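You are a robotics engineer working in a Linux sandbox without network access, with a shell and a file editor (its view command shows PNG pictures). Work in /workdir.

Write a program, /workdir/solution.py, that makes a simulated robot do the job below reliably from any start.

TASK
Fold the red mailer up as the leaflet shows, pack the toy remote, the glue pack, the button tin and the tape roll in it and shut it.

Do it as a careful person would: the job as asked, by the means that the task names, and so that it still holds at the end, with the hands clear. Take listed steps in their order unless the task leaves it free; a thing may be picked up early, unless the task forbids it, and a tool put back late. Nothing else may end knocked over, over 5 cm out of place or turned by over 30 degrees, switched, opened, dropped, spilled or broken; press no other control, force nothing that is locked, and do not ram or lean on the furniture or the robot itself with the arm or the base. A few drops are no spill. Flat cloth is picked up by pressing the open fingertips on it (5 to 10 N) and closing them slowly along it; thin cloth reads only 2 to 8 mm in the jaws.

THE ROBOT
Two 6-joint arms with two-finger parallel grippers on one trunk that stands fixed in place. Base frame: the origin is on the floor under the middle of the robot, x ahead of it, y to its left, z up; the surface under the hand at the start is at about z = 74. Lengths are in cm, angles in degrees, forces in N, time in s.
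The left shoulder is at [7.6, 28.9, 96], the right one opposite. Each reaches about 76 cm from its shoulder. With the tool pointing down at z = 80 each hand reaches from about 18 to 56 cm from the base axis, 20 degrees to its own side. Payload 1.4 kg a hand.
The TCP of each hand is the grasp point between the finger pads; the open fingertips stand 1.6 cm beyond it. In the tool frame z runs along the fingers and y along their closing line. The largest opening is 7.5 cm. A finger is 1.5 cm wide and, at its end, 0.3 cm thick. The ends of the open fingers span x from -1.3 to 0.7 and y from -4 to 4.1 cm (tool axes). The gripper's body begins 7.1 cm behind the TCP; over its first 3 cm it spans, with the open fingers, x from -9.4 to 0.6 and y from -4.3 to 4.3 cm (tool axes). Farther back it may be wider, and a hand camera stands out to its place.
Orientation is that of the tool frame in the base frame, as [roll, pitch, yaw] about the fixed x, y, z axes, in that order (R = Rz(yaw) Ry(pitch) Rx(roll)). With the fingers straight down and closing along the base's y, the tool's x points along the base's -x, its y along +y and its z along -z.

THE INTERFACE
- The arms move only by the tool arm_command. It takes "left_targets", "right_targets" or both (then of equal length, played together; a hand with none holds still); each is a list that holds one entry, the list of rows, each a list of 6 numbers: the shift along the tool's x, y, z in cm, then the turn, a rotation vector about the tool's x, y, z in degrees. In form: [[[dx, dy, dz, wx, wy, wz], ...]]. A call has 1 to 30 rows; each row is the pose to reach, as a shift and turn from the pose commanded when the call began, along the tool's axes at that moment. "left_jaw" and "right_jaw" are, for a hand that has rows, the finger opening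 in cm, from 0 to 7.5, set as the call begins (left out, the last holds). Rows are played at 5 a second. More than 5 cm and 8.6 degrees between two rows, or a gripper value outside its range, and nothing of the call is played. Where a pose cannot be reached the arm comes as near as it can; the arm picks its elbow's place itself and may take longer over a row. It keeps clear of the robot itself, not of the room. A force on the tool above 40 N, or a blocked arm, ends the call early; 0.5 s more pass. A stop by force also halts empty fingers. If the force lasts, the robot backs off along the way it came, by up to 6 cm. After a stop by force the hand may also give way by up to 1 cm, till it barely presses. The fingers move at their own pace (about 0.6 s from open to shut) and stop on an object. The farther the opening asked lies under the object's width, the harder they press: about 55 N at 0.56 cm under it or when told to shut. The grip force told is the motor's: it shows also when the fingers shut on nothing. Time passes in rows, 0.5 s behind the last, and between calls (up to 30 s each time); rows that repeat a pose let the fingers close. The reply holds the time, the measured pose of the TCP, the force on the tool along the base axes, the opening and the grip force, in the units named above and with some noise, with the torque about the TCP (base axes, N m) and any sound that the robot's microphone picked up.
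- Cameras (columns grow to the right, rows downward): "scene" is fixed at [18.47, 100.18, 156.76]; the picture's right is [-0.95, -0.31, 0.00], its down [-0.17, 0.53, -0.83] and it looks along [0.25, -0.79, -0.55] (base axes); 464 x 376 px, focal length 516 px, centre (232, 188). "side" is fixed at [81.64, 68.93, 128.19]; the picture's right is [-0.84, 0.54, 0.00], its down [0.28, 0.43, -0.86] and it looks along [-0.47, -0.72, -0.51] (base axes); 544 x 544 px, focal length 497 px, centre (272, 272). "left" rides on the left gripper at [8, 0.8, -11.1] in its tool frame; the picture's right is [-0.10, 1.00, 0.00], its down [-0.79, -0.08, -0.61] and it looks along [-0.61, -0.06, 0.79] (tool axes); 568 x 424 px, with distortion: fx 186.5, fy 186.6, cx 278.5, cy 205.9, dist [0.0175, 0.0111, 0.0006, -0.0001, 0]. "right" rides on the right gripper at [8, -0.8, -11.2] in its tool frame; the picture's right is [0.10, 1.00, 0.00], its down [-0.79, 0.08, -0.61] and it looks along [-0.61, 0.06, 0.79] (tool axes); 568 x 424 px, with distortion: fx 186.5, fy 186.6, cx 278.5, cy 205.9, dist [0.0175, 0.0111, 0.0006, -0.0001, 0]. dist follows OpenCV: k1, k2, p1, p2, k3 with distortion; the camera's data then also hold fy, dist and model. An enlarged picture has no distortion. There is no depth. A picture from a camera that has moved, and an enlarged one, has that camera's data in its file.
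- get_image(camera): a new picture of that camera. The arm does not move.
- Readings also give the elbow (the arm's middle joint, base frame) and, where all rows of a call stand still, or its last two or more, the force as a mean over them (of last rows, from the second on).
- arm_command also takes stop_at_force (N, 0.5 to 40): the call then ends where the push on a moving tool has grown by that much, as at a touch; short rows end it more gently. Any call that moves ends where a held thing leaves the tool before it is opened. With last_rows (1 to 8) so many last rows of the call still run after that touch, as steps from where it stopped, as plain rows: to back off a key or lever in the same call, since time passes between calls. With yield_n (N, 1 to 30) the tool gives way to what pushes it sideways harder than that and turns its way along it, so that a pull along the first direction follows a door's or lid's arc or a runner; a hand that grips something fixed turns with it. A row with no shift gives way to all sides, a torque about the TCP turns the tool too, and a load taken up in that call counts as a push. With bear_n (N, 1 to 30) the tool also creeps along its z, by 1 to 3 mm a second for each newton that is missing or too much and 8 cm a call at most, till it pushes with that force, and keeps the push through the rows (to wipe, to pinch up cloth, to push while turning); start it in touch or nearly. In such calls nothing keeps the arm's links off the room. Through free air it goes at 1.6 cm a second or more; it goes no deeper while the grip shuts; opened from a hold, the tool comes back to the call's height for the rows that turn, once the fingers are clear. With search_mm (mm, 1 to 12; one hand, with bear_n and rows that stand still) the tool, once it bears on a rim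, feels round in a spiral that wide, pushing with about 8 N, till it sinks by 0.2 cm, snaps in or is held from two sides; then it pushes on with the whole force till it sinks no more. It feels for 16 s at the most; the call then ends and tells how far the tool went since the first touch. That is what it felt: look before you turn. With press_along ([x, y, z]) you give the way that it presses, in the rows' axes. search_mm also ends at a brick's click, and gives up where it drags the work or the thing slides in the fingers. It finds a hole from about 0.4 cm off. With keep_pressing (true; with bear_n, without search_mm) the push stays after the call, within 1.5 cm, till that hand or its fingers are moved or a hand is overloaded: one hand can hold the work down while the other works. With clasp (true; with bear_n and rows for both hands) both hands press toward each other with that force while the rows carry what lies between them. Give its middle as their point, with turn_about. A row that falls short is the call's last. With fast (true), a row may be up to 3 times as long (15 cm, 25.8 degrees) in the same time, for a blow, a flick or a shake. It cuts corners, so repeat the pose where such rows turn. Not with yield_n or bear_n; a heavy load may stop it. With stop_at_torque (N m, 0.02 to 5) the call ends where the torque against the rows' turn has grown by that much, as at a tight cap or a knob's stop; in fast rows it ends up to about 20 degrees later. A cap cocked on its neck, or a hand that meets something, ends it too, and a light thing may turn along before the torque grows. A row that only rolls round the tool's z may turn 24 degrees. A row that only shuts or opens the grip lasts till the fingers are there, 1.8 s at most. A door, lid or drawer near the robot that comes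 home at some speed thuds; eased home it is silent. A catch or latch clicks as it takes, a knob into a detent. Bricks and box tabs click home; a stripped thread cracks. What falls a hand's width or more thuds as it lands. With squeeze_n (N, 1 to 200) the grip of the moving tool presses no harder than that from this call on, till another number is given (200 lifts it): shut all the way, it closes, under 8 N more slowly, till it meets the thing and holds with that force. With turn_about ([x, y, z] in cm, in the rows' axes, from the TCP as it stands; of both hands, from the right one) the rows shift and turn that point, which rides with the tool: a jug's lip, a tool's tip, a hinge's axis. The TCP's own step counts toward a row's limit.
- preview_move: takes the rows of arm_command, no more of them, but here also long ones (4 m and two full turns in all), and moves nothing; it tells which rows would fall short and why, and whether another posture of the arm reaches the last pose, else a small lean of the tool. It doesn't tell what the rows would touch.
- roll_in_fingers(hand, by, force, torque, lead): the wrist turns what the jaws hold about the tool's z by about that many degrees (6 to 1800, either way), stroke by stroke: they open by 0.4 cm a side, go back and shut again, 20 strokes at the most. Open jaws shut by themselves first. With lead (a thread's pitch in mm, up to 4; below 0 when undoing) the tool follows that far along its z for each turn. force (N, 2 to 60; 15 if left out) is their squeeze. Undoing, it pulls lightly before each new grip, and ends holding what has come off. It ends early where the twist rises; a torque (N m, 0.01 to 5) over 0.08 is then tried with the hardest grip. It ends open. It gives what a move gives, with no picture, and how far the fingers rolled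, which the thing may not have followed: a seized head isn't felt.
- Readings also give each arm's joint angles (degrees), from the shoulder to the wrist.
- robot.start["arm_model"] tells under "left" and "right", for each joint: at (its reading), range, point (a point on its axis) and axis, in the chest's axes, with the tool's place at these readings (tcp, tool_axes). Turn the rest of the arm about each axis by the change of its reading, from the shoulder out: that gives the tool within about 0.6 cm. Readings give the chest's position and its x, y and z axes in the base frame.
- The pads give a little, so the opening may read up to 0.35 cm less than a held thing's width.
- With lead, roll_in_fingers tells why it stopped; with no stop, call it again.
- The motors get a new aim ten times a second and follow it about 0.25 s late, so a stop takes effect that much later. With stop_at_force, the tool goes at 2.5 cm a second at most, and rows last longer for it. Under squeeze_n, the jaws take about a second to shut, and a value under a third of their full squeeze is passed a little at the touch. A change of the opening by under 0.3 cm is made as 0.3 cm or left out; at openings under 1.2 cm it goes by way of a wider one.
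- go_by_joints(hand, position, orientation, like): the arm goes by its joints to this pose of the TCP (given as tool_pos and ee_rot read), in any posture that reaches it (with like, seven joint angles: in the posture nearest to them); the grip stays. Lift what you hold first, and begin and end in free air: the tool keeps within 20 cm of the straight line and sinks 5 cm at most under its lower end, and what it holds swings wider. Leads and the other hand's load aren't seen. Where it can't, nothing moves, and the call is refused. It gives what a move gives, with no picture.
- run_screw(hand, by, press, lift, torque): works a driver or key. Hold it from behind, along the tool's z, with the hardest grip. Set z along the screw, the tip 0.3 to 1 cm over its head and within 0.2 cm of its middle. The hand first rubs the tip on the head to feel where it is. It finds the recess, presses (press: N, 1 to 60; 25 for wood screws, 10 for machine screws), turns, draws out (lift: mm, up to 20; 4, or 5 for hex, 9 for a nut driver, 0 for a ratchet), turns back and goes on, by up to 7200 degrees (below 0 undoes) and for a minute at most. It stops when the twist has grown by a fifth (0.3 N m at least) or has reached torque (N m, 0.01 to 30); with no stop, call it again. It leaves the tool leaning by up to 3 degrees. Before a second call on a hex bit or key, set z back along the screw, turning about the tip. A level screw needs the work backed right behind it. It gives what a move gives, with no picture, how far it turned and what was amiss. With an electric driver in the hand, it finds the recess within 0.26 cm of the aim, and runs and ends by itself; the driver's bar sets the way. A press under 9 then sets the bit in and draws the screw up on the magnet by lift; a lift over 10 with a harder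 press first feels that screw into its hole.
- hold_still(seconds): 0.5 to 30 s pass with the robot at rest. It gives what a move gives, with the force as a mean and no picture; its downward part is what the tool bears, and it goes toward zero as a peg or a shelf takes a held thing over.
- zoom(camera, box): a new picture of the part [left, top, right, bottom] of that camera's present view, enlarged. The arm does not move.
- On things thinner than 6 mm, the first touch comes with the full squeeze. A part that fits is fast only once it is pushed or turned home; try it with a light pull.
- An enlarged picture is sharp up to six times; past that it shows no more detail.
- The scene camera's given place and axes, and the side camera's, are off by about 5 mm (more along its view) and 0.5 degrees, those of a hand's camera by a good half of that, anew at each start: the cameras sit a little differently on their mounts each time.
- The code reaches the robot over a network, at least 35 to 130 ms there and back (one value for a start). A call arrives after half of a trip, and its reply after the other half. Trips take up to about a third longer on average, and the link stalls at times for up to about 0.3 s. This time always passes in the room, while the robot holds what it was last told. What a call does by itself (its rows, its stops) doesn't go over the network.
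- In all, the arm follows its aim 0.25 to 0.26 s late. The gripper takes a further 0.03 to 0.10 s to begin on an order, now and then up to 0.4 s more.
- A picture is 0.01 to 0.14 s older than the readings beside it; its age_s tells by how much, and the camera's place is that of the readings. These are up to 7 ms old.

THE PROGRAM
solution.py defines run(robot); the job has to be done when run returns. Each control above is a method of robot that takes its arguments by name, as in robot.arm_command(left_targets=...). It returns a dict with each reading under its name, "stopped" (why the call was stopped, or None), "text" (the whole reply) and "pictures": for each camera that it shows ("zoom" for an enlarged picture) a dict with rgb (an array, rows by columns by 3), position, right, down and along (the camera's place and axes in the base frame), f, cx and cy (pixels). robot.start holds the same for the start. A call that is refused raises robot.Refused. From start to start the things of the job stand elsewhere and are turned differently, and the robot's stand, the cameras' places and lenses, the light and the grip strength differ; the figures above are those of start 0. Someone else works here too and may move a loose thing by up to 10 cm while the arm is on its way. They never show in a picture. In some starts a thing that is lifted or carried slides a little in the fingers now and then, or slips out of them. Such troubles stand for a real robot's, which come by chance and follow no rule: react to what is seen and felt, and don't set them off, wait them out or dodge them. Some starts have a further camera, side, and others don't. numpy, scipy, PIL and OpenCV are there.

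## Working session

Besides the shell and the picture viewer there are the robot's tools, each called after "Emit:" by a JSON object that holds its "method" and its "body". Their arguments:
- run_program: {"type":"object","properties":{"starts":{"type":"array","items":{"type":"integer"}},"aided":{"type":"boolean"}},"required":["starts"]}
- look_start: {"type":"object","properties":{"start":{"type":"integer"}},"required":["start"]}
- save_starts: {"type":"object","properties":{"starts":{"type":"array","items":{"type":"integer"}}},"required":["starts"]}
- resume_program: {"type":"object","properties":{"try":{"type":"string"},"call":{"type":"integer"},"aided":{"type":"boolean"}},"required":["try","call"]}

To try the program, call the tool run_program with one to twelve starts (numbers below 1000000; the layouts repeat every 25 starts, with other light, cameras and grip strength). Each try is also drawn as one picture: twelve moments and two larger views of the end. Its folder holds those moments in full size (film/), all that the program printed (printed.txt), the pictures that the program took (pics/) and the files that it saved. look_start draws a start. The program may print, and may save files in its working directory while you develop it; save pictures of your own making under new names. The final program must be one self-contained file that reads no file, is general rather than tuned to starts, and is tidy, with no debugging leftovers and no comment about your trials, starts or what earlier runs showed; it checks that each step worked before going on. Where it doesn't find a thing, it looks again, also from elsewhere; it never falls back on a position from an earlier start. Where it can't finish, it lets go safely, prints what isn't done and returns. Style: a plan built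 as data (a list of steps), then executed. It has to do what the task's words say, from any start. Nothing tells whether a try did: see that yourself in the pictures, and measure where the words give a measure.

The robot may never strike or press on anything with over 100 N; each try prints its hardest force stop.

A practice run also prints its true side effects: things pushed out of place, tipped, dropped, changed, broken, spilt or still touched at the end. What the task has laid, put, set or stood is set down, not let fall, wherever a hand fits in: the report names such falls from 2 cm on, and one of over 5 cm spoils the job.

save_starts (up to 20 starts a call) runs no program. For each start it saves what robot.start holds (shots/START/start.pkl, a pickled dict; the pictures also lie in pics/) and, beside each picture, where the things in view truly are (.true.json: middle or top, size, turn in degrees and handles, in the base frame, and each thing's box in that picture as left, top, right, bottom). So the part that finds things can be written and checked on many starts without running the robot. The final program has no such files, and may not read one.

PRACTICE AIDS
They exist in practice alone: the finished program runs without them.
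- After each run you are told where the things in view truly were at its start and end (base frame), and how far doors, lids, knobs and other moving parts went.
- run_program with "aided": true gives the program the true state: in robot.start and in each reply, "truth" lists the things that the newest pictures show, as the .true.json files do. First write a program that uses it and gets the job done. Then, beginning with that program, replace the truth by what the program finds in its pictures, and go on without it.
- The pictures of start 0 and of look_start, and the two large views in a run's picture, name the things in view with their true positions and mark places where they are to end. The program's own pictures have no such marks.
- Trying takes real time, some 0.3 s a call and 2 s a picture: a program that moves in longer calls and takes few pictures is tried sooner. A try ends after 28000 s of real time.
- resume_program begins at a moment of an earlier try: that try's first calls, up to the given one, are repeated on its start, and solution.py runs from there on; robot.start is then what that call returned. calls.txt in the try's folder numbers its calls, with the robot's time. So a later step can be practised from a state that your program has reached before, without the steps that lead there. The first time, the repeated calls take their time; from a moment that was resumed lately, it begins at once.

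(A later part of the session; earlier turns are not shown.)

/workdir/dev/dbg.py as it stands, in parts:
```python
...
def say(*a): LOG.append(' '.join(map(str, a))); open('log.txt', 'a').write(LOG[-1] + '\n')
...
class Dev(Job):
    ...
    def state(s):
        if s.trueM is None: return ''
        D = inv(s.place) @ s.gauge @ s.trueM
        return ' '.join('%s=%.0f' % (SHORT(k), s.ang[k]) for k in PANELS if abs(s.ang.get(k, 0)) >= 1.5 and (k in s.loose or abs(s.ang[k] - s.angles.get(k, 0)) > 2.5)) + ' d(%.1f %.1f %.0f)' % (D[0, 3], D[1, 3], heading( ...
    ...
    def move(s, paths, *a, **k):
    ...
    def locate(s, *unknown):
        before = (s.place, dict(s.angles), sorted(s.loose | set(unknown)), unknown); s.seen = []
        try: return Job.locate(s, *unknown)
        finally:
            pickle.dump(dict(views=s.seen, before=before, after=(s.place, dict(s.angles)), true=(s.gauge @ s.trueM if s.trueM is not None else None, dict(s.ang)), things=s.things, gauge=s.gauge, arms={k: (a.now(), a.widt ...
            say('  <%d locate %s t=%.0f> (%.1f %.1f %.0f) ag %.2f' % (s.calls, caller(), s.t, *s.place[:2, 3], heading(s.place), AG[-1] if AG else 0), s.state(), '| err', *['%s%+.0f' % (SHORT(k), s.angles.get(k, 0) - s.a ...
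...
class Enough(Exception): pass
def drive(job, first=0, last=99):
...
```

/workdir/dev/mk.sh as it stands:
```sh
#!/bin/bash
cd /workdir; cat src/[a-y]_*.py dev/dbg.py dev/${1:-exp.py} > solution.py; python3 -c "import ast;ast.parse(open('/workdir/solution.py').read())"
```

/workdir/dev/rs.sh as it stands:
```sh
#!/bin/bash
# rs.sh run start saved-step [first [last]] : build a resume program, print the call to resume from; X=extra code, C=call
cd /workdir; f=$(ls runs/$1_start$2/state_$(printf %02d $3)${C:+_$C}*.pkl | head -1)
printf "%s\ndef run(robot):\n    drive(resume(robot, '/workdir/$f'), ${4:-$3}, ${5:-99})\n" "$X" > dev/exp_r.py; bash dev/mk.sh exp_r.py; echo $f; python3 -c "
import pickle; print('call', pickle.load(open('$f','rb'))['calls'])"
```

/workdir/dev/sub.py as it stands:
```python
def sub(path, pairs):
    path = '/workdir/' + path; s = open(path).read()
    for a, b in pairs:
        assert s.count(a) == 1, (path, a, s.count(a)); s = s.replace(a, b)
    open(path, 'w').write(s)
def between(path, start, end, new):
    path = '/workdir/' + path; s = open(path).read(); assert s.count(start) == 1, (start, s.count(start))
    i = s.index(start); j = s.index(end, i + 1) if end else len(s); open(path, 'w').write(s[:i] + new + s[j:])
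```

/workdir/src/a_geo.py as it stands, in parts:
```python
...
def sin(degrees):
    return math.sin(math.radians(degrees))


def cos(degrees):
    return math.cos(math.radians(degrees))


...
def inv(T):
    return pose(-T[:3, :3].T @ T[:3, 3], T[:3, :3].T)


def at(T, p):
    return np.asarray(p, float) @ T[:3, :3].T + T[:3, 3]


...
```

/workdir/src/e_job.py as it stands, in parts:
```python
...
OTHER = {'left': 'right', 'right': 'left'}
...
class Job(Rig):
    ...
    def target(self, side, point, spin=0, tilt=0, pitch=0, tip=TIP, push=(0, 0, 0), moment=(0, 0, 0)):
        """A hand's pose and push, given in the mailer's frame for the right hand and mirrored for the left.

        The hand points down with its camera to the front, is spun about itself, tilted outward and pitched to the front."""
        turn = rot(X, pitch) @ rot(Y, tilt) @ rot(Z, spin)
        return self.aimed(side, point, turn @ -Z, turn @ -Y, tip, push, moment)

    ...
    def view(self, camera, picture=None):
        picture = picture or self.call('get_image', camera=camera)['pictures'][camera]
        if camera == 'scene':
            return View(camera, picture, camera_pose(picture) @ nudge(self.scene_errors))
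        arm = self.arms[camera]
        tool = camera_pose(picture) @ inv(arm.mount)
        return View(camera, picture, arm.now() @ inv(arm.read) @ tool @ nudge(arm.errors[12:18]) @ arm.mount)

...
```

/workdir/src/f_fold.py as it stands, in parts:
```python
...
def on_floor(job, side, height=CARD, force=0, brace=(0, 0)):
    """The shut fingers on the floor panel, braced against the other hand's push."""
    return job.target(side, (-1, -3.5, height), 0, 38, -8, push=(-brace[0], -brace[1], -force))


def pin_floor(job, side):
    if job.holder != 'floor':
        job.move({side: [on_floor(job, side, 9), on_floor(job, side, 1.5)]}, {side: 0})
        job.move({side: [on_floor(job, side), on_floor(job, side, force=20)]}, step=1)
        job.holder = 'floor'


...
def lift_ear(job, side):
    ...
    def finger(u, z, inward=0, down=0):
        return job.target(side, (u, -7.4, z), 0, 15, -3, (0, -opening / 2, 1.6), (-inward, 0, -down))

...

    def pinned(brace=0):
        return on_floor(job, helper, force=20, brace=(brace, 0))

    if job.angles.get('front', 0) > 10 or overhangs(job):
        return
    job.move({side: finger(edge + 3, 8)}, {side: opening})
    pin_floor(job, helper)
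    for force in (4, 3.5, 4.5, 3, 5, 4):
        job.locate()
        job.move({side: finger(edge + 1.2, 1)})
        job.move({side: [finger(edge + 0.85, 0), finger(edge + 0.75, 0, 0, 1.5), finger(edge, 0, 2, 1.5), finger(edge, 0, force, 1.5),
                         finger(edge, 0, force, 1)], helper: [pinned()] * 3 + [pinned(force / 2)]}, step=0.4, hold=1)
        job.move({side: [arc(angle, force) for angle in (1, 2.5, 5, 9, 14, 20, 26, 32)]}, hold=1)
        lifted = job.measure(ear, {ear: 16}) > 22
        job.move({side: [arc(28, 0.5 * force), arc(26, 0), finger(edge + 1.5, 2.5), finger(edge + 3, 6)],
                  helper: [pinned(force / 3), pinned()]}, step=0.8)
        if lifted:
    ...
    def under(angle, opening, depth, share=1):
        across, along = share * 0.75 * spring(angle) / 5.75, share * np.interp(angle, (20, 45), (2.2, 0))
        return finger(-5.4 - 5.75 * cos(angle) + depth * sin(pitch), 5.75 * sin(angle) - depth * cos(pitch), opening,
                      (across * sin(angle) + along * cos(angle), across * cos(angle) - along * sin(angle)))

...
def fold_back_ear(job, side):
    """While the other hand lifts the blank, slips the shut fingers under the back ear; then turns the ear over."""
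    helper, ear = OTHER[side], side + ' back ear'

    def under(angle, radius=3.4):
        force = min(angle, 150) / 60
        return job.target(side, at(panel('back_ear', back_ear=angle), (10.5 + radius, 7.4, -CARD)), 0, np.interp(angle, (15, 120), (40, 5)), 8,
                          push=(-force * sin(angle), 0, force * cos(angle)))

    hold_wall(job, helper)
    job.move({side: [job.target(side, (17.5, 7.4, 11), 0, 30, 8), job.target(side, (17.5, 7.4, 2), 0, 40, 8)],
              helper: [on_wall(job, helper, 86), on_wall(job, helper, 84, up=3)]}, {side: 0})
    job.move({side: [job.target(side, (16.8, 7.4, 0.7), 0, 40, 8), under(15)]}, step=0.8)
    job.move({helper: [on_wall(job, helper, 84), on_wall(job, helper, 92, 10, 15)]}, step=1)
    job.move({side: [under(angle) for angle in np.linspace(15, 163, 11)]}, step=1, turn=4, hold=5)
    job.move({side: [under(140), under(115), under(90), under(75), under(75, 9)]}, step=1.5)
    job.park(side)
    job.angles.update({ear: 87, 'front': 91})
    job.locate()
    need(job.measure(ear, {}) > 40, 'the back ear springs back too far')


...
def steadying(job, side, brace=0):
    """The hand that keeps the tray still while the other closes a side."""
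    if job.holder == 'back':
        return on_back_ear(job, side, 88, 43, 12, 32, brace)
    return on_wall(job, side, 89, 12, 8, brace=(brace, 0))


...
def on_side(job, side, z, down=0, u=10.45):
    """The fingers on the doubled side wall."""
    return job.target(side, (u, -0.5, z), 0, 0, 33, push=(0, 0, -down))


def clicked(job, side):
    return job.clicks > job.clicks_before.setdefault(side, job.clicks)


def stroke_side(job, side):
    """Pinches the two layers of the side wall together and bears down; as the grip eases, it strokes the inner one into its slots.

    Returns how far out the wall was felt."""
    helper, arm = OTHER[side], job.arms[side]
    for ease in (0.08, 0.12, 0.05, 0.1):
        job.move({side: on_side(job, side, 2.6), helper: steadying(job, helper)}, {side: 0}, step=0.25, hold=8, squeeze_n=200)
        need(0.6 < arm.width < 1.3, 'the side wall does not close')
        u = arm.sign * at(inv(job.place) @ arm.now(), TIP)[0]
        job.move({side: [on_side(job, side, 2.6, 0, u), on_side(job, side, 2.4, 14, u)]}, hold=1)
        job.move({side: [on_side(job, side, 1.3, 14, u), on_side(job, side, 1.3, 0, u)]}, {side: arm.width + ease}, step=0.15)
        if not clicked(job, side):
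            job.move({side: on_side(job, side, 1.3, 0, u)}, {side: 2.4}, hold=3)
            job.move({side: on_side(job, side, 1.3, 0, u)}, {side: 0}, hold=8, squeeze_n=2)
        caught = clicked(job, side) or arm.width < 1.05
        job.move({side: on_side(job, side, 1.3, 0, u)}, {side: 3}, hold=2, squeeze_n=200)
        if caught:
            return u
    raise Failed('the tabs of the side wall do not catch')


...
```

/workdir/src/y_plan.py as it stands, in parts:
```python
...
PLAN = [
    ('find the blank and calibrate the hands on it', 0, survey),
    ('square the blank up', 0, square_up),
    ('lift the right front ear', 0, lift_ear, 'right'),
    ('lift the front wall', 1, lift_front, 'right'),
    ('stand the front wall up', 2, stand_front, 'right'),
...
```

View /tmp/o.png

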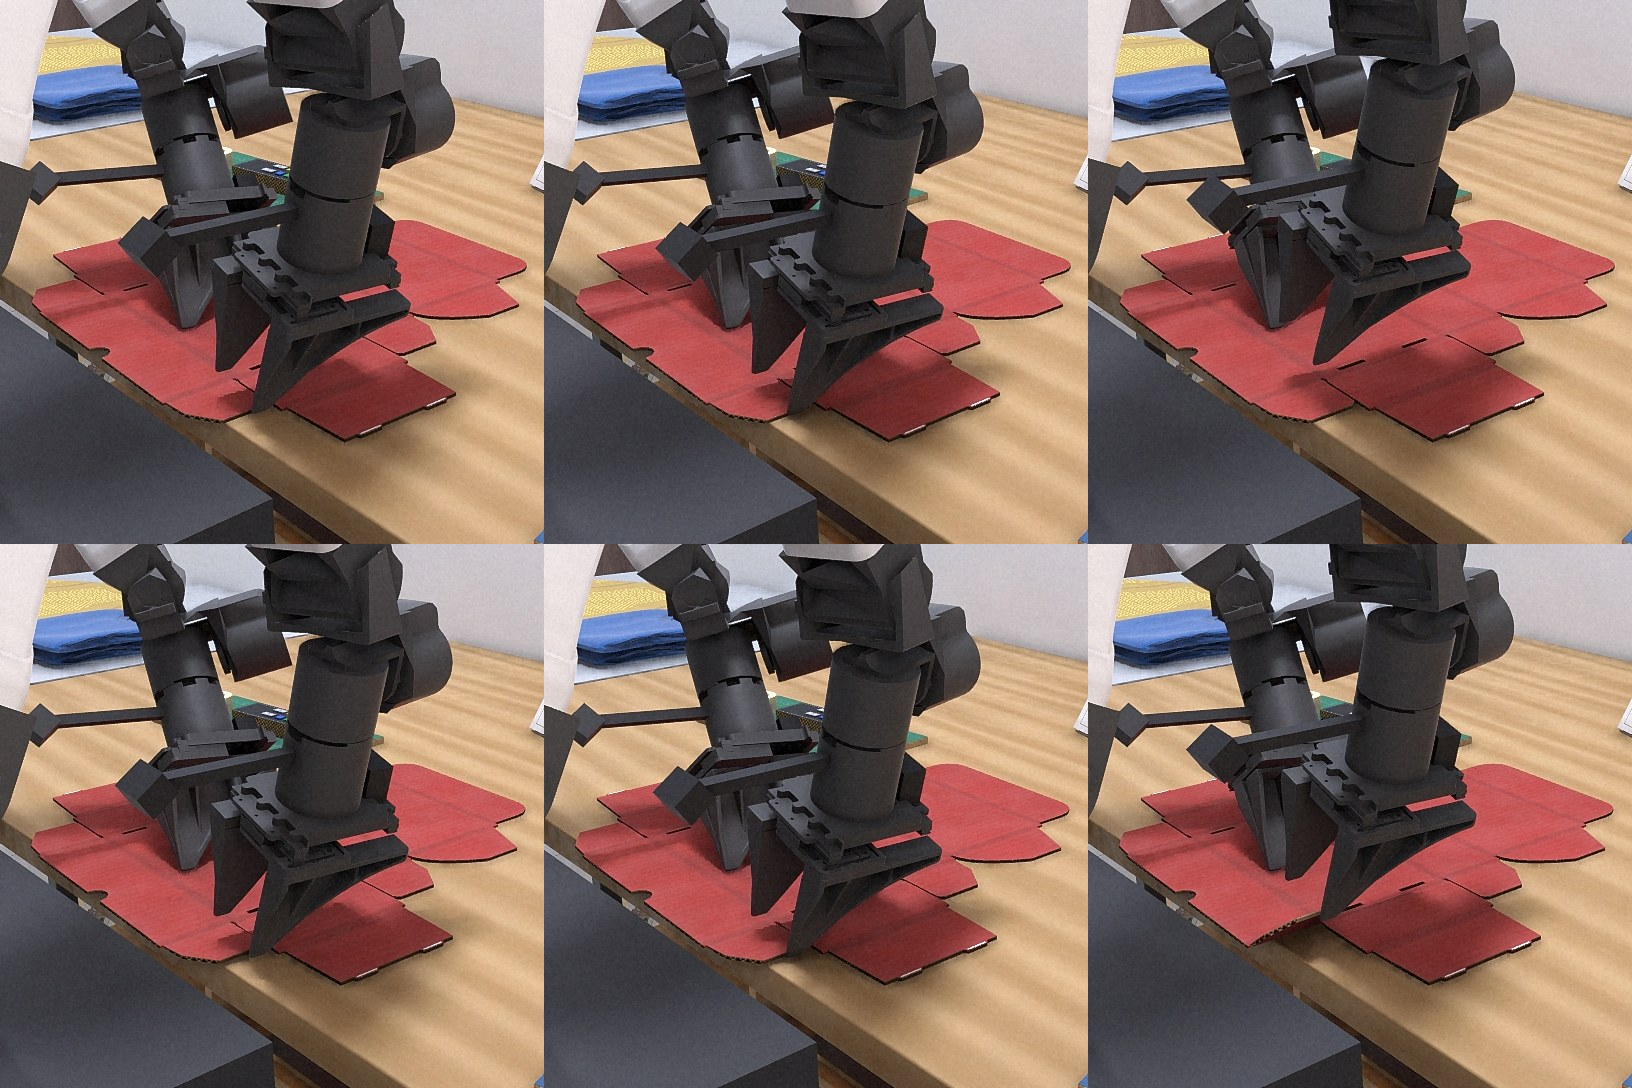

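```bash
cd /workdir; python3 - <<'E'
exec(open('/workdir/dev/sub.py').read())
sub('src/f_fold.py', [("""    def under(angle, radius=3.4):
        force = min(angle, 150) / 60
""", """    def under(angle, beyond=0):
        force, radius = min(angle, 150) / 60, np.interp(angle, (15, 60), (2.7, 3.4)) + beyond
"""), ("under(75, 9)]", "under(75, 5.6)]"),
("""        job.move({side: [on_side(job, side, 1.3, 14, u), on_side(job, side, 1.3, 0, u)]}, {side: arm.width + ease}, step=0.15)
        if not clicked(job, side):
            job.move({side: on_side(job, side, 1.3, 0, u)}, {side: 2.4}, hold=3)
""", """        with contextlib.suppress(Failed):                     # a stop means that the stroke has reached the floor
            job.move({side: [on_side(job, side, 1.3, 14, u), on_side(job, side, 1.3, 0, u)]}, {side: arm.width + ease}, step=0.15)
        if not clicked(job, side):
            job.move({side: on_side(job, side, 1.3, 0, u), helper: steadying(job, helper)}, {side: 2.4}, hold=3)
""")])
E
cat > /tmp/x.py <<'E'
def lift_ear(job, side):
    helper, opening, edge, length = OTHER[side], 4.5, 15.35, 4.85
    job.snaps = False
    def finger(u, z, inward=0, down=0): return job.target(side, (u, -7.4, z), 0, tilt, pitch, (0, -opening / 2, 1.6), (-inward, 0, -down))
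    def arc(angle, force): return finger(edge - length + length * cos(angle), length * sin(angle), force * cos(angle), force * sin(angle) / 2)
    def pinned(brace=0): return on_floor(job, helper, force=20, brace=(brace, 0))
    tilt, pitch = 15, -3
    job.move({side: finger(edge + 3, 8)}, {side: opening}); pin_floor(job, helper); job.locate()
    for force, pitch in ((4, -3), (4, 2), (4, -8), (3, -3), (5, -3)):
      for tilt in (7, 11, 15, 19, 23, 28):
        job.move({side: finger(edge + 1.2, 1)})
        job.move({side: [finger(edge + 0.85, 0), finger(edge + 0.75, 0, 0, 1.5), finger(edge, 0, 2, 1.5), finger(edge, 0, force, 1.5), finger(edge, 0, force, 1)], helper: [pinned()] * 3 + [pinned(force / 2)]}, step=0.4, hold=1)
        job.move({side: [arc(angle, force) for angle in (1, 2.5, 5, 9, 11)]}, hold=1)
        job.view('right'); a = job.ang['right front ear']
        job.move({side: [arc(5, force / 2), arc(3, 0), finger(edge + 1.5, 2.5)], helper: [pinned(force / 3), pinned()]}, step=0.8)
        job.view('right'); say('TRIAL', force, pitch, tilt, 'ear', a, 'rest', job.ang['right front ear'], job.state())
    raise Enough()
PLAN[2] = (PLAN[2][0], 0, lift_ear, 'right')
E
X="$(cat /tmp/x.py)" C=51 dev/rs.sh 101 24 2
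```

```text
runs/101_start24/state_02_51.pkl
call 51
```

Emit:
{"method": "resume_program", "body": {"try": "101_start24", "call": 51, "aided": true}}

```text
start 24: the program ran to its end; ended at 314 s after 188 calls; force stops 0; side effects: mailer is still touched; picture: runs/102_start24/film.png
truly, at the start (base frame, cm): red mailer middle [46.4, -1.9, 74.1], turned -91.0 degrees; toy remote middle [62.0, 21.5, 75.7], turned -83.0 degrees; red mailer inside top [46.8, -2.0, 74.3], turned -91.0 degrees; glue pack middle [53.7, -42.9, 75.8], turned -84.0 degrees; button tin middle [43.0, -45.5, 75.8], turned -76.0 degrees; tape roll middle [60.8, 34.5, 75.7], turned 5.0 degrees; red mailer right front ear middle [38.0, -14.7, 74.1], turned to -0.0 degrees (shut 90.0, open 0.0); red mailer right outer wall middle [46.2, -15.7, 74.1], turned to -0.0 degrees (shut 90.0, open 0.0); red mailer right wall top middle [46.1, -18.9, 74.1], turned to 0.0 degrees (shut 90.0, open 0.0); red mailer right inner wall middle [46.1, -22.1, 74.1], turned to 0.0 degrees (shut 90.0, open 0.0); red mailer front wall middle [38.1, -1.8, 74.1], turned to -0.0 degrees (shut 90.0, open 0.0); red mailer right back ear middle [54.3, -14.9, 74.1], turned to 0.0 degrees (shut 90.0, open 0.0); red mailer back wall middle [54.7, -2.1, 74.1], turned to -0.0 degrees (shut 90.0, open 0.0); red mailer right lid wing middle [62.7, -14.0, 74.1], turned to 0.0 degrees (shut 90.0, open 0.0); red mailer left front ear middle [38.4, 11.0, 74.1], turned to -0.0 degrees (shut 90.0, open 0.0); goods board middle [47.9, -44.3, 74.4], turned -76.0 degrees
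truly, at the end (base frame, cm): red mailer middle [39.1, -2.2, 74.1], turned -92.0 degrees; toy remote middle [62.0, 21.5, 75.7], turned -83.0 degrees; red mailer inside top [39.5, -2.2, 74.3], turned -92.0 degrees; glue pack middle [53.7, -42.9, 75.8], turned -84.0 degrees; button tin middle [43.0, -45.5, 75.8], turned -76.0 degrees; tape roll middle [60.8, 34.5, 75.7], turned 5.0 degrees; red mailer front wall middle [30.8, -1.9, 74.2], turned to 0.0 degrees (shut 90.0, open 0.0); red mailer right front ear middle [30.5, -14.8, 74.2], turned to 1.0 degrees (shut 90.0, open 0.0); red mailer right wall top middle [38.5, -19.2, 74.2], turned to 0.1 degrees (shut 90.0, open 0.0); red mailer right outer wall middle [38.6, -15.9, 74.2], turned to 0.0 degrees (shut 90.0, open 0.0); red mailer right inner wall middle [38.4, -22.3, 74.2], turned to -0.0 degrees (shut 90.0, open 0.0); red mailer back wall middle [47.4, -2.5, 74.2], turned to 0.0 degrees (shut 90.0, open 0.0); red mailer left front ear middle [31.4, 10.9, 74.2], turned to 0.0 degrees (shut 90.0, open 0.0); red mailer left outer wall middle [39.6, 11.6, 74.2], turned to 0.0 degrees (shut 90.0, open 0.0); red mailer right back ear middle [46.8, -15.3, 74.2], turned to 0.0 degrees (shut 90.0, open 0.0); red mailer left wall top middle [39.7, 14.8, 74.2], turned to 0.1 degrees (shut 90.0, open 0.0)
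truly, parts that move: red mailer right front ear turns from 90 (shut) to 0 (open) degrees: -0 at the start, -0 to 11.9 on the way, 1 at the end; red mailer right outer wall turns from 90 (shut) to 0 (open) degrees: -0 at the start, -0 to 0.1 on the way, 0 at the end; red mailer right wall top turns from 90 (shut) to 0 (open) degrees: 0 at the start, 0 to 0.2 on the way, 0.1 at the end; red mailer right inner wall turns from 90 (shut) to 0 (open) degrees: 0 at the start, 0 to 0 on the way, -0 at the end; red mailer front wall turns from 90 (shut) to 0 (open) degrees: -0 at the start, -0 to -0 on the way, 0 at the end; red mailer right back ear turns from 90 (shut) to 0 (open) degrees: 0 at the start, 0 to 0 on the way, 0 at the end; red mailer back wall turns from 90 (shut) to 0 (open) degrees: -0 at the start, -0 to -0 on the way, 0 at the end; red mailer right lid wing turns from 90 (shut) to 0 (open) degrees: 0 at the start, 0 to 0 on the way, 0 at the end
done 99
```

```bash
cd /workdir; grep TRIAL runs/102_start24/log.txt
```

```text
TRIAL 4 -3 7 ear 7.4 rest 0.8  d(0.0 -0.1 -1)
TRIAL 4 -3 11 ear 10.0 rest 0.3  d(0.0 -0.1 -1)
TRIAL 4 -3 15 ear 8.0 rest 0.7  d(0.0 -0.1 -1)
TRIAL 4 -3 19 ear 8.9 rest 0.7  d(0.0 -0.1 -1)
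TRIAL 4 -3 23 ear -0.0 rest -0.0  d(0.0 -0.1 -1)
TRIAL 4 -3 28 ear -0.0 rest 0.0  d(0.0 -0.1 -1)
TRIAL 4 2 7 ear 8.9 rest 0.8  d(0.0 -0.1 -1)
TRIAL 4 2 11 ear 11.9 rest 0.4  d(-0.1 -0.1 -1)
TRIAL 4 2 15 ear 10.1 rest 0.5  d(-0.1 -0.1 -1)
TRIAL 4 2 19 ear 7.8 rest 0.8  d(-0.1 -0.1 -1)
TRIAL 4 2 23 ear 8.8 rest 0.3  d(-0.1 -0.1 -1)
TRIAL 4 2 28 ear -0.0 rest -0.0  d(-0.2 0.0 -1)
TRIAL 4 -8 7 ear 7.0 rest 0.9  d(-0.2 0.0 -1)
TRIAL 4 -8 11 ear 9.8 rest 0.7  d(-0.2 0.0 -1)
TRIAL 4 -8 15 ear 0.4 rest -0.0  d(-0.2 0.0 -1)
TRIAL 4 -8 19 ear 8.9 rest 0.8  d(-0.2 0.0 -1)
TRIAL 4 -8 23 ear 9.2 rest 0.7  d(-0.2 0.0 -1)
TRIAL 4 -8 28 ear 9.7 rest -0.0  d(-0.2 0.0 -1)
TRIAL 3 -3 7 ear 9.7 rest 0.0  d(-0.2 0.0 -1)
TRIAL 3 -3 11 ear 9.4 rest 0.5  d(-0.2 0.0 -1)
TRIAL 3 -3 15 ear 9.5 rest 0.4  d(-0.2 0.0 -1)
TRIAL 3 -3 19 ear 9.1 rest 0.6  d(-0.2 0.0 -1)
TRIAL 3 -3 23 ear 9.8 rest 0.5  d(-0.2 0.0 -1)
TRIAL 3 -3 28 ear -0.0 rest 0.0  d(-0.2 0.0 -1)
TRIAL 5 -3 7 ear 9.5 rest 0.8  d(-0.2 0.0 -1)
TRIAL 5 -3 11 ear 9.3 rest 0.3  d(-0.2 0.0 -1)
TRIAL 5 -3 15 ear 8.9 rest 0.5  d(-0.2 0.0 -1)
TRIAL 5 -3 19 ear 8.1 rest 0.2  d(-0.2 0.0 -1)
TRIAL 5 -3 23 ear 10.6 rest -0.0  d(-0.2 0.0 -1)
TRIAL 5 -3 28 ear 1.0 rest 1.0  d(-0.2 0.0 -1)
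```

```bash
cd /workdir; python3 - <<'E'
exec(open('/workdir/dev/sub.py').read())
sub('src/f_fold.py', [("""        return job.target(side, (u, -7.4, z), 0, 15, -3, (0,""", """        return job.target(side, (u, -7.4, z), 0, tilt, -3, (0,"""),
("""    job.move({side: finger(edge + 3, 8)}, {side: opening})
""", """    job.move({side: job.target(side, (edge + 1, -7.4, 8), 0, 12, -3)}, {side: opening})
"""),
("    for force in (4, 3.5, 4.5, 3, 5, 4):\n", "    for force, tilt in ((4, 12), (4, 15), (4.5, 8), (3.5, 11), (5, 10), (3, 18)):\n")])
E
cat > dev/exp_f.py <<'E'
_lies_well = lies_well; TOLD = set()
def lies_well(job, name, thing):
    r = _lies_well(job, name, thing); say('  lies_well', name, r, at(inv(job.place), thing[:3, 3]).round(1))
    if FORCE and name not in TOLD: TOLD.add(name); return False
    return r
def run(robot):
    global FORCE
    x = robot.start['truth']; tape = [t for t in x if t['name'] == 'tape roll']
    FORCE = not (tape and tape[0]['centre'][0] > 71)
    say('FORCE', FORCE)
    drive(Dev(robot))
E
bash dev/mk.sh exp_f.py; for n in 7 19 11; do python3 dev/dry.py $n 39 0 -90 2 2 | tail -3; done
```

```text
(no output)
```

Emit:
{"method": "run_program", "body": {"starts": [7,19,28,29,36,49], "aided": true}}

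```text
start 7: the program ran to its end; ended at 803 s after 617 calls; force stops 0; side effects: none; picture: runs/103_start7/film.png
truly, at the start (base frame, cm): red mailer middle [47.3, -1.6, 74.1], turned -81.0 degrees; toy remote middle [59.5, 33.4, 75.7], turned 171.0 degrees; red mailer inside top [47.7, -1.5, 74.3], turned -81.0 degrees; glue pack middle [56.5, -43.6, 75.8], turned 65.0 degrees; button tin middle [67.0, -46.8, 75.8], turned 73.0 degrees; tape roll middle [72.2, 30.9, 75.7], turned -101.0 degrees; red mailer right front ear middle [41.3, -15.6, 74.1], turned to -0.0 degrees (shut 90.0, open 0.0); red mailer right outer wall middle [49.5, -15.1, 74.1], turned to -0.0 degrees (shut 90.0, open 0.0); red mailer right wall top middle [50.0, -18.3, 74.1], turned to 0.0 degrees (shut 90.0, open 0.0); red mailer front wall middle [39.1, -2.9, 74.1], turned to -0.0 degrees (shut 90.0, open 0.0); red mailer right inner wall middle [50.5, -21.5, 74.1], turned to 0.0 degrees (shut 90.0, open 0.0); red mailer right back ear middle [57.4, -13.0, 74.1], turned to 0.0 degrees (shut 90.0, open 0.0); red mailer back wall middle [55.5, -0.3, 74.1], turned to -0.0 degrees (shut 90.0, open 0.0); red mailer left front ear middle [37.2, 9.8, 74.1], turned to -0.0 degrees (shut 90.0, open 0.0); red mailer right lid wing middle [65.5, -10.6, 74.1], turned to 0.0 degrees (shut 90.0, open 0.0); red mailer left outer wall middle [45.1, 12.0, 74.1], turned to -0.0 degrees (shut 90.0, open 0.0)
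truly, at the end (base frame, cm): red mailer middle [42.1, 0.8, 74.1], turned -86.0 degrees; toy remote middle [44.7, 1.2, 75.2], turned 93.0 degrees; red mailer inside top [42.5, 0.8, 74.3], turned -86.0 degrees; glue pack middle [40.0, 0.3, 75.3], turned 99.0 degrees; button tin middle [40.3, -4.8, 75.3], turned 89.0 degrees; tape roll middle [40.0, 6.4, 75.2], turned -89.0 degrees; red mailer right wall top middle [42.8, -9.7, 80.0], turned to 80.9 degrees (shut 90.0, open 0.0); red mailer left wall top middle [41.3, 11.3, 80.0], turned to 80.7 degrees (shut 90.0, open 0.0); red mailer right front ear middle [39.7, -9.9, 76.9], turned to 89.5 degrees (shut 90.0, open 0.0); red mailer right outer wall middle [42.8, -10.1, 77.1], turned to 89.6 degrees (shut 90.0, open 0.0); red mailer left outer wall middle [41.3, 11.6, 77.1], turned to 89.6 degrees (shut 90.0, open 0.0); red mailer left front ear middle [38.3, 11.0, 76.9], turned to 89.5 degrees (shut 90.0, open 0.0); red mailer right inner wall middle [42.8, -9.4, 77.2], turned to 98.3 degrees (shut 90.0, open 0.0); red mailer left inner wall middle [41.4, 10.9, 77.2], turned to 98.5 degrees (shut 90.0, open 0.0); red mailer right lid wing middle [42.8, -8.5, 77.6], turned to 102.4 degrees (shut 90.0, open 0.0); red mailer left lid wing middle [41.5, 10.0, 77.6], turned to 102.3 degrees (shut 90.0, open 0.0)
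truly, parts that move: red mailer right front ear turns from 90 (shut) to 0 (open) degrees: -0 at the start, -7 to 151.5 on the way, 89.5 at the end; red mailer right outer wall turns from 90 (shut) to 0 (open) degrees: -0 at the start, -0 to 90.5 on the way, 89.6 at the end; red mailer right wall top turns from 90 (shut) to 0 (open) degrees: 0 at the start, 0 to 98.6 on the way, 80.9 at the end; red mailer front wall turns from 90 (shut) to 0 (open) degrees: -0 at the start, -0 to 139.7 on the way, 89.3 at the end; red mailer right inner wall turns from 90 (shut) to 0 (open) degrees: 0 at the start, 0 to 105.9 on the way, 98.3 at the end; red mailer right back ear turns from 90 (shut) to 0 (open) degrees: 0 at the start, 0 to 163.1 on the way, 89.5 at the end; red mailer back wall turns from 90 (shut) to 0 (open) degrees: -0 at the start, -0.1 to 91.3 on the way, 91.1 at the end; red mailer left front ear turns from 90 (shut) to 0 (open) degrees: -0 at the start, -7 to 151.9 on the way, 89.5 at the end
all done t 802

start 19: the program ran to its end; ended at 977 s after 755 calls; force stops 0; side effects: none; picture: runs/103_start19/film.png
truly, at the start (base frame, cm): red mailer middle [44.5, -3.3, 74.1], turned -87.0 degrees; toy remote middle [58.0, 26.8, 75.7], turned -144.0 degrees; red mailer inside top [44.9, -3.3, 74.3], turned -87.0 degrees; glue pack middle [69.0, -42.4, 75.8], turned -36.0 degrees; button tin middle [63.9, -52.1, 75.8], turned -28.0 degrees; tape roll middle [68.9, 34.0, 75.7], turned -56.0 degrees; red mailer left inner wall middle [43.3, 16.8, 74.1], turned to 0.0 degrees (shut 90.0, open 0.0); red mailer right inner wall middle [45.6, -23.5, 74.1], turned to 0.0 degrees (shut 90.0, open 0.0); red mailer right front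 ear middle [37.1, -16.6, 74.1], turned to -0.0 degrees (shut 90.0, open 0.0); red mailer left wall top middle [43.5, 13.6, 74.1], turned to 0.0 degrees (shut 90.0, open 0.0); red mailer right wall top middle [45.4, -20.3, 74.1], turned to 0.0 degrees (shut 90.0, open 0.0); red mailer left front ear middle [35.6, 9.0, 74.1], turned to -0.0 degrees (shut 90.0, open 0.0); goods board middle [61.4, 29.1, 74.4], turned 124.0 degrees; red mailer right outer wall middle [45.3, -17.1, 74.1], turned to -0.0 degrees (shut 90.0, open 0.0); red mailer left outer wall middle [43.7, 10.4, 74.1], turned to -0.0 degrees (shut 90.0, open 0.0)
truly, at the end (base frame, cm): red mailer middle [39.6, -1.4, 74.1], turned -90.0 degrees; toy remote middle [42.7, -1.3, 75.2], turned 89.0 degrees; red mailer inside top [40.0, -1.4, 74.3], turned -90.0 degrees; tape roll middle [37.8, 4.8, 75.2], turned -59.0 degrees; red mailer right wall top middle [39.6, -12.0, 80.0], turned to 90.0 degrees (shut 90.0, open 0.0); red mailer left wall top middle [39.7, 9.1, 80.0], turned to 87.7 degrees (shut 90.0, open 0.0); red mailer right outer wall middle [39.6, -12.3, 77.1], turned to 89.5 degrees (shut 90.0, open 0.0); red mailer right front ear middle [36.5, -11.9, 76.9], turned to 89.5 degrees (shut 90.0, open 0.0); red mailer left outer wall middle [39.7, 9.4, 77.1], turned to 89.5 degrees (shut 90.0, open 0.0); red mailer right inner wall middle [39.6, -11.6, 77.1], turned to 89.3 degrees (shut 90.0, open 0.0); red mailer left front ear middle [36.6, 9.1, 76.9], turned to 89.5 degrees (shut 90.0, open 0.0); red mailer left inner wall middle [39.7, 8.7, 77.1], turned to 91.6 degrees (shut 90.0, open 0.0); red mailer right lid wing middle [39.6, -10.7, 77.6], turned to 102.4 degrees (shut 90.0, open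 0.0); red mailer right back ear middle [42.5, -12.0, 76.9], turned to 89.5 degrees (shut 90.0, open 0.0); red mailer left lid wing middle [39.7, 7.8, 77.6], turned to 102.4 degrees (shut 90.0, open 0.0); red mailer left back ear middle [42.6, 9.1, 76.9], turned to 89.5 degrees (shut 90.0, open 0.0)
truly, parts that move: red mailer left inner wall turns from 90 (shut) to 0 (open) degrees: 0 at the start, 0 to 110 on the way, 91.6 at the end; red mailer right inner wall turns from 90 (shut) to 0 (open) degrees: 0 at the start, 0 to 111 on the way, 89.3 at the end; red mailer right front ear turns from 90 (shut) to 0 (open) degrees: -0 at the start, -21 to 152.2 on the way, 89.5 at the end; red mailer left wall top turns from 90 (shut) to 0 (open) degrees: 0 at the start, 0 to 99.4 on the way, 87.7 at the end; red mailer right wall top turns from 90 (shut) to 0 (open) degrees: 0 at the start, 0 to 99.3 on the way, 90 at the end; red mailer left front ear turns from 90 (shut) to 0 (open) degrees: -0 at the start, -18.9 to 152.7 on the way, 89.5 at the end; red mailer right outer wall turns from 90 (shut) to 0 (open) degrees: -0 at the start, -0 to 90.4 on the way, 89.5 at the end; red mailer left outer wall turns from 90 (shut) to 0 (open) degrees: -0 at the start, -0 to 90.4 on the way, 89.5 at the end
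Trying to pack the toy remote: the toy remote slipped out of the fingers.
all done t 976

start 28: the program ran to its end; ended at 977 s after 776 calls; force stops 0; side effects: none; picture: runs/103_start28/film.png
truly, at the start (base frame, cm): red mailer middle [38.8, -1.6, 74.1], turned -68.0 degrees; toy remote middle [60.8, 41.3, 75.7], turned 68.0 degrees; red mailer inside top [39.1, -1.4, 74.3], turned -68.0 degrees; glue pack middle [45.5, -34.9, 75.8], turned -104.0 degrees; button tin middle [34.5, -33.7, 75.8], turned -96.0 degrees; tape roll middle [55.5, 29.4, 75.7], turned 156.0 degrees; red mailer front wall middle [31.1, -4.7, 74.1], turned to -0.0 degrees (shut 90.0, open 0.0); red mailer right front ear middle [36.1, -16.6, 74.1], turned to -0.0 degrees (shut 90.0, open 0.0); red mailer right outer wall middle [44.0, -14.3, 74.1], turned to -0.0 degrees (shut 90.0, open 0.0); red mailer right wall top middle [45.2, -17.3, 74.1], turned to 0.0 degrees (shut 90.0, open 0.0); red mailer right inner wall middle [46.4, -20.2, 74.1], turned to 0.0 degrees (shut 90.0, open 0.0); red mailer left front ear middle [26.3, 7.2, 74.1], turned to -0.0 degrees (shut 90.0, open 0.0); red mailer back wall middle [46.5, 1.6, 74.1], turned to -0.0 degrees (shut 90.0, open 0.0); red mailer right back ear middle [51.2, -10.4, 74.1], turned to 0.0 degrees (shut 90.0, open 0.0); red mailer left outer wall middle [33.6, 11.2, 74.1], turned to -0.0 degrees (shut 90.0, open 0.0); goods board middle [39.5, -34.2, 74.4], turned -96.0 degrees
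truly, at the end (base frame, cm): red mailer middle [41.0, 0.2, 74.1], turned -89.0 degrees; toy remote middle [43.4, 0.9, 75.2], turned -91.0 degrees; red mailer inside top [41.4, 0.2, 74.3], turned -89.0 degrees; glue pack middle [38.5, -0.9, 75.3], turned -86.0 degrees; button tin middle [39.0, -5.7, 75.3], turned -86.0 degrees; tape roll middle [39.3, 5.7, 75.2], turned 174.0 degrees; red mailer left wall top middle [40.8, 10.7, 80.0], turned to 80.8 degrees (shut 90.0, open 0.0); red mailer right wall top middle [41.2, -10.3, 79.9], turned to 92.2 degrees (shut 90.0, open 0.0); goods board middle [39.5, -34.2, 74.4], turned -96.0 degrees; red mailer left outer wall middle [40.8, 11.0, 77.1], turned to 89.6 degrees (shut 90.0, open 0.0); red mailer left front ear middle [37.7, 10.6, 76.9], turned to 89.5 degrees (shut 90.0, open 0.0); red mailer right outer wall middle [41.2, -10.7, 77.1], turned to 89.5 degrees (shut 90.0, open 0.0); red mailer right front ear middle [38.1, -10.4, 76.9], turned to 89.5 degrees (shut 90.0, open 0.0); red mailer left inner wall middle [40.8, 10.3, 77.2], turned to 98.4 degrees (shut 90.0, open 0.0); red mailer right inner wall middle [41.2, -9.9, 77.1], turned to 87.1 degrees (shut 90.0, open 0.0); red mailer left lid wing middle [40.9, 9.4, 77.6], turned to 102.3 degrees (shut 90.0, open 0.0)
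truly, parts that move: red mailer front wall turns from 90 (shut) to 0 (open) degrees: -0 at the start, -0 to 141.8 on the way, 89.3 at the end; red mailer right front ear turns from 90 (shut) to 0 (open) degrees: -0 at the start, -14.2 to 151 on the way, 89.5 at the end; red mailer right outer wall turns from 90 (shut) to 0 (open) degrees: -0 at the start, -0 to 90.5 on the way, 89.5 at the end; red mailer right wall top turns from 90 (shut) to 0 (open) degrees: 0 at the start, 0 to 98.9 on the way, 92.2 at the end; red mailer right inner wall turns from 90 (shut) to 0 (open) degrees: 0 at the start, 0 to 111.9 on the way, 87.1 at the end; red mailer left front ear turns from 90 (shut) to 0 (open) degrees: -0 at the start, -11.5 to 152.3 on the way, 89.5 at the end; red mailer back wall turns from 90 (shut) to 0 (open) degrees: -0 at the start, -0.1 to 91.3 on the way, 91.1 at the end; red mailer right back ear turns from 90 (shut) to 0 (open) degrees: 0 at the start, 0 to 164 on the way, 89.5 at the end
Trying to pack the glue pack: an arm was stopped.
Trying to pack the button tin: the button tin slipped out of the fingers.
all done t 976

start 29: the program ran to its end; ended at 1117 s after 818 calls; force stops 0; side effects: tape roll was dropped, not set down; tape roll was let fall 5 cm into its place; picture: runs/103_start29/film.png
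truly, at the start (base frame, cm): red mailer middle [46.3, 1.7, 74.1], turned -114.0 degrees; toy remote middle [58.4, 34.3, 75.7], turned -126.0 degrees; red mailer inside top [46.7, 1.5, 74.3], turned -114.0 degrees; glue pack middle [59.9, -39.2, 75.8], turned 78.0 degrees; button tin middle [70.9, -39.9, 75.8], turned 86.0 degrees; tape roll middle [66.3, 44.6, 75.7], turned -38.0 degrees; red mailer left front ear middle [44.1, 16.8, 74.1], turned to -0.0 degrees (shut 90.0, open 0.0); red mailer left outer wall middle [51.9, 14.2, 74.1], turned to -0.0 degrees (shut 90.0, open 0.0); red mailer front wall middle [38.8, 5.1, 74.1], turned to -0.0 degrees (shut 90.0, open 0.0); red mailer left wall top middle [53.3, 17.2, 74.1], turned to 0.0 degrees (shut 90.0, open 0.0); red mailer left inner wall middle [54.5, 20.1, 74.1], turned to 0.0 degrees (shut 90.0, open 0.0); red mailer left back ear middle [59.0, 10.1, 74.1], turned to 0.0 degrees (shut 90.0, open 0.0); red mailer back wall middle [53.9, -1.7, 74.1], turned to -0.0 degrees (shut 90.0, open 0.0); red mailer right front ear middle [33.6, -6.7, 74.1], turned to -0.0 degrees (shut 90.0, open 0.0); goods board middle [60.8, 37.5, 74.4], turned 142.0 degrees; red mailer right outer wall middle [40.7, -10.9, 74.1], turned to -0.0 degrees (shut 90.0, open 0.0)
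truly, at the end (base frame, cm): red mailer middle [43.3, 0.1, 74.1], turned -87.0 degrees; toy remote middle [45.8, 1.1, 75.2], turned 94.0 degrees; red mailer inside top [43.7, 0.2, 74.3], turned -87.0 degrees; glue pack middle [41.8, -1.3, 75.3], turned 94.0 degrees; button tin middle [40.5, -6.3, 75.3], turned 90.0 degrees; tape roll middle [40.1, 3.8, 75.2], turned -45.0 degrees; red mailer left wall top middle [42.6, 10.6, 80.0], turned to 80.9 degrees (shut 90.0, open 0.0); red mailer right wall top middle [43.9, -10.4, 80.0], turned to 86.1 degrees (shut 90.0, open 0.0); red mailer left outer wall middle [42.6, 11.0, 77.1], turned to 89.6 degrees (shut 90.0, open 0.0); red mailer right outer wall middle [43.9, -10.7, 77.1], turned to 89.5 degrees (shut 90.0, open 0.0); red mailer left front ear middle [39.6, 10.4, 76.9], turned to 89.5 degrees (shut 90.0, open 0.0); red mailer left lid wing middle [42.6, 9.4, 78.7], turned to 102.3 degrees (shut 90.0, open 0.0); red mailer right front ear middle [40.8, -10.5, 76.9], turned to 89.5 degrees (shut 90.0, open 0.0); red mailer right lid wing middle [43.7, -9.1, 78.7], turned to 102.3 degrees (shut 90.0, open 0.0); red mailer left inner wall middle [42.7, 10.3, 77.2], turned to 98.3 degrees (shut 90.0, open 0.0); red mailer right inner wall middle [43.9, -10.0, 77.1], turned to 93.2 degrees (shut 90.0, open 0.0)
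truly, parts that move: red mailer left front ear turns from 90 (shut) to 0 (open) degrees: -0 at the start, -9.1 to 150.1 on the way, 89.5 at the end; red mailer left outer wall turns from 90 (shut) to 0 (open) degrees: -0 at the start, -0 to 90.5 on the way, 89.6 at the end; red mailer front wall turns from 90 (shut) to 0 (open) degrees: -0 at the start, -0 to 140.7 on the way, 89.7 at the end; red mailer left wall top turns from 90 (shut) to 0 (open) degrees: 0 at the start, 0 to 99.3 on the way, 80.9 at the end; red mailer left inner wall turns from 90 (shut) to 0 (open) degrees: 0 at the start, 0 to 107.7 on the way, 98.3 at the end; red mailer left back ear turns from 90 (shut) to 0 (open) degrees: 0 at the start, 0 to 165 on the way, 89.5 at the end; red mailer back wall turns from 90 (shut) to 0 (open) degrees: -0 at the start, -0.1 to 91.3 on the way, 89.1 at the end; red mailer right front ear turns from 90 (shut) to 0 (open) degrees: -0 at the start, -9.1 to 152.9 on the way, 89.5 at the end
Trying to shut the lid: the lid does not go all the way down.
Trying to shut the lid: the lid does not go all the way down.
Trying to shut the lid: the lid does not go all the way down.
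Trying to shut the lid: the lid does not go all the way down.
not done: shut the lid t 1116

start 36: the program ran to its end; ended at 958 s after 717 calls; force stops 0; side effects: none; picture: runs/103_start36/film.png
truly, at the start (base frame, cm): red mailer middle [44.6, 0.7, 74.1], turned -96.0 degrees; toy remote middle [62.4, 35.2, 75.7], turned -77.0 degrees; red mailer inside top [45.0, 0.7, 74.3], turned -96.0 degrees; glue pack middle [63.3, -38.6, 75.8], turned -104.0 degrees; button tin middle [52.3, -37.4, 75.8], turned -96.0 degrees; tape roll middle [59.9, 48.0, 75.7], turned 11.0 degrees; red mailer right front ear middle [35.1, -11.2, 74.1], turned to -0.0 degrees (shut 90.0, open 0.0); red mailer right wall top middle [42.7, -16.2, 74.1], turned to 0.0 degrees (shut 90.0, open 0.0); red mailer right inner wall middle [42.4, -19.3, 74.1], turned to 0.0 degrees (shut 90.0, open 0.0); red mailer right outer wall middle [43.1, -13.0, 74.1], turned to -0.0 degrees (shut 90.0, open 0.0); red mailer right back ear middle [51.3, -13.0, 74.1], turned to 0.0 degrees (shut 90.0, open 0.0); red mailer front wall middle [36.4, 1.6, 74.1], turned to -0.0 degrees (shut 90.0, open 0.0); red mailer back wall middle [52.9, -0.2, 74.1], turned to -0.0 degrees (shut 90.0, open 0.0); red mailer right lid wing middle [59.7, -12.8, 74.1], turned to 0.0 degrees (shut 90.0, open 0.0); red mailer lid middle [60.9, -1.1, 74.1], turned to -0.0 degrees (shut 90.0, open 0.0); goods board middle [57.3, -37.9, 74.4], turned -96.0 degrees
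truly, at the end (base frame, cm): red mailer middle [41.0, 0.4, 74.1], turned -85.0 degrees; toy remote middle [44.1, 0.6, 75.2], turned 94.0 degrees; red mailer inside top [41.4, 0.4, 74.3], turned -85.0 degrees; glue pack middle [39.3, -0.3, 75.3], turned -84.0 degrees; button tin middle [38.9, -5.7, 75.3], turned -110.0 degrees; tape roll middle [38.7, 5.9, 75.2], turned -7.0 degrees; red mailer right wall top middle [41.9, -10.1, 80.0], turned to 85.9 degrees (shut 90.0, open 0.0); red mailer left wall top middle [40.2, 10.9, 80.0], turned to 88.1 degrees (shut 90.0, open 0.0); red mailer right outer wall middle [41.9, -10.4, 77.1], turned to 89.5 degrees (shut 90.0, open 0.0); red mailer right front ear middle [38.8, -10.3, 76.9], turned to 89.5 degrees (shut 90.0, open 0.0); red mailer left outer wall middle [40.1, 11.2, 77.1], turned to 89.5 degrees (shut 90.0, open 0.0); red mailer right inner wall middle [41.8, -9.7, 77.2], turned to 93.6 degrees (shut 90.0, open 0.0); red mailer left front ear middle [37.1, 10.6, 76.9], turned to 89.5 degrees (shut 90.0, open 0.0); red mailer right lid wing middle [41.8, -8.8, 77.6], turned to 102.4 degrees (shut 90.0, open 0.0); red mailer left inner wall middle [40.2, 10.5, 77.1], turned to 91.2 degrees (shut 90.0, open 0.0); red mailer right back ear middle [44.8, -9.8, 76.9], turned to 89.5 degrees (shut 90.0, open 0.0)
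truly, parts that move: red mailer right front ear turns from 90 (shut) to 0 (open) degrees: -0 at the start, -20.3 to 153.8 on the way, 89.5 at the end; red mailer right wall top turns from 90 (shut) to 0 (open) degrees: 0 at the start, 0 to 99.3 on the way, 85.9 at the end; red mailer right inner wall turns from 90 (shut) to 0 (open) degrees: 0 at the start, 0 to 111.5 on the way, 93.6 at the end; red mailer right outer wall turns from 90 (shut) to 0 (open) degrees: -0 at the start, -0 to 90.4 on the way, 89.5 at the end; red mailer right back ear turns from 90 (shut) to 0 (open) degrees: 0 at the start, 0 to 163.1 on the way, 89.5 at the end; red mailer front wall turns from 90 (shut) to 0 (open) degrees: -0 at the start, -0 to 144.4 on the way, 89.2 at the end; red mailer back wall turns from 90 (shut) to 0 (open) degrees: -0 at the start, -0.2 to 91.3 on the way, 91.2 at the end; red mailer right lid wing turns from 90 (shut) to 0 (open) degrees: 0 at the start, 0 to 172 on the way, 102.4 at the end
all done t 957

start 49: the program ran to its end; ended at 965 s after 758 calls; force stops 0; side effects: none; picture: runs/103_start49/film.png
truly, at the start (base frame, cm): red mailer middle [46.4, -1.9, 74.1], turned -91.0 degrees; toy remote middle [62.0, 21.5, 75.7], turned -83.0 degrees; red mailer inside top [46.8, -2.0, 74.3], turned -91.0 degrees; glue pack middle [53.7, -42.9, 75.8], turned -84.0 degrees; button tin middle [43.0, -45.5, 75.8], turned -76.0 degrees; tape roll middle [60.8, 34.5, 75.7], turned 5.0 degrees; red mailer right front ear middle [38.0, -14.7, 74.1], turned to -0.0 degrees (shut 90.0, open 0.0); red mailer front wall middle [38.1, -1.8, 74.1], turned to -0.0 degrees (shut 90.0, open 0.0); red mailer right outer wall middle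 [46.2, -15.7, 74.1], turned to -0.0 degrees (shut 90.0, open 0.0); red mailer right wall top middle [46.1, -18.9, 74.1], turned to 0.0 degrees (shut 90.0, open 0.0); red mailer right inner wall middle [46.1, -22.1, 74.1], turned to 0.0 degrees (shut 90.0, open 0.0); red mailer right back ear middle [54.3, -14.9, 74.1], turned to 0.0 degrees (shut 90.0, open 0.0); red mailer left front ear middle [38.4, 11.0, 74.1], turned to -0.0 degrees (shut 90.0, open 0.0); red mailer back wall middle [54.7, -2.1, 74.1], turned to -0.0 degrees (shut 90.0, open 0.0); red mailer left inner wall middle [46.6, 18.2, 74.1], turned to 0.0 degrees (shut 90.0, open 0.0); red mailer left outer wall middle [46.5, 11.8, 74.1], turned to -0.0 degrees (shut 90.0, open 0.0)
truly, at the end (base frame, cm): red mailer middle [41.7, -1.6, 74.1], turned -89.0 degrees; toy remote middle [44.9, -1.8, 75.2], turned 91.0 degrees; red mailer inside top [42.1, -1.6, 74.3], turned -89.0 degrees; glue pack middle [40.3, -2.4, 75.3], turned -87.0 degrees; button tin middle [40.9, -7.3, 75.3], turned -42.0 degrees; tape roll middle [40.1, 4.1, 75.2], turned 3.0 degrees; red mailer right wall top middle [42.0, -12.1, 80.0], turned to 87.3 degrees (shut 90.0, open 0.0); red mailer left wall top middle [41.5, 8.9, 80.0], turned to 80.8 degrees (shut 90.0, open 0.0); red mailer right outer wall middle [42.0, -12.4, 77.1], turned to 89.5 degrees (shut 90.0, open 0.0); red mailer right front ear middle [38.9, -12.1, 76.9], turned to 89.5 degrees (shut 90.0, open 0.0); red mailer left outer wall middle [41.5, 9.3, 77.1], turned to 89.6 degrees (shut 90.0, open 0.0); red mailer right inner wall middle [41.9, -11.7, 77.1], turned to 92.0 degrees (shut 90.0, open 0.0); red mailer left front ear middle [38.5, 8.9, 76.9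], turned to 89.5 degrees (shut 90.0, open 0.0); red mailer left inner wall middle [41.6, 8.6, 77.2], turned to 98.4 degrees (shut 90.0, open 0.0); red mailer right lid wing middle [42.0, -10.8, 77.6], turned to 102.3 degrees (shut 90.0, open 0.0); red mailer right back ear middle [44.9, -12.0, 76.9], turned to 89.5 degrees (shut 90.0, open 0.0)
truly, parts that move: red mailer right front ear turns from 90 (shut) to 0 (open) degrees: -0 at the start, -14.7 to 153.6 on the way, 89.5 at the end; red mailer front wall turns from 90 (shut) to 0 (open) degrees: -0 at the start, -0 to 142.1 on the way, 89.2 at the end; red mailer right outer wall turns from 90 (shut) to 0 (open) degrees: -0 at the start, -0 to 90.4 on the way, 89.5 at the end; red mailer right wall top turns from 90 (shut) to 0 (open) degrees: 0 at the start, 0 to 98.9 on the way, 87.3 at the end; red mailer right inner wall turns from 90 (shut) to 0 (open) degrees: 0 at the start, 0 to 112.1 on the way, 92 at the end; red mailer right back ear turns from 90 (shut) to 0 (open) degrees: 0 at the start, 0 to 152.1 on the way, 89.5 at the end; red mailer left front ear turns from 90 (shut) to 0 (open) degrees: -0 at the start, -12.1 to 154 on the way, 89.5 at the end; red mailer back wall turns from 90 (shut) to 0 (open) degrees: -0 at the start, -0.3 to 91.3 on the way, 91.3 at the end
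Trying to pack the toy remote: the toy remote slipped out of the fingers.
Trying to pack the button tin: the button tin slipped out of the fingers.
all done t 964
```

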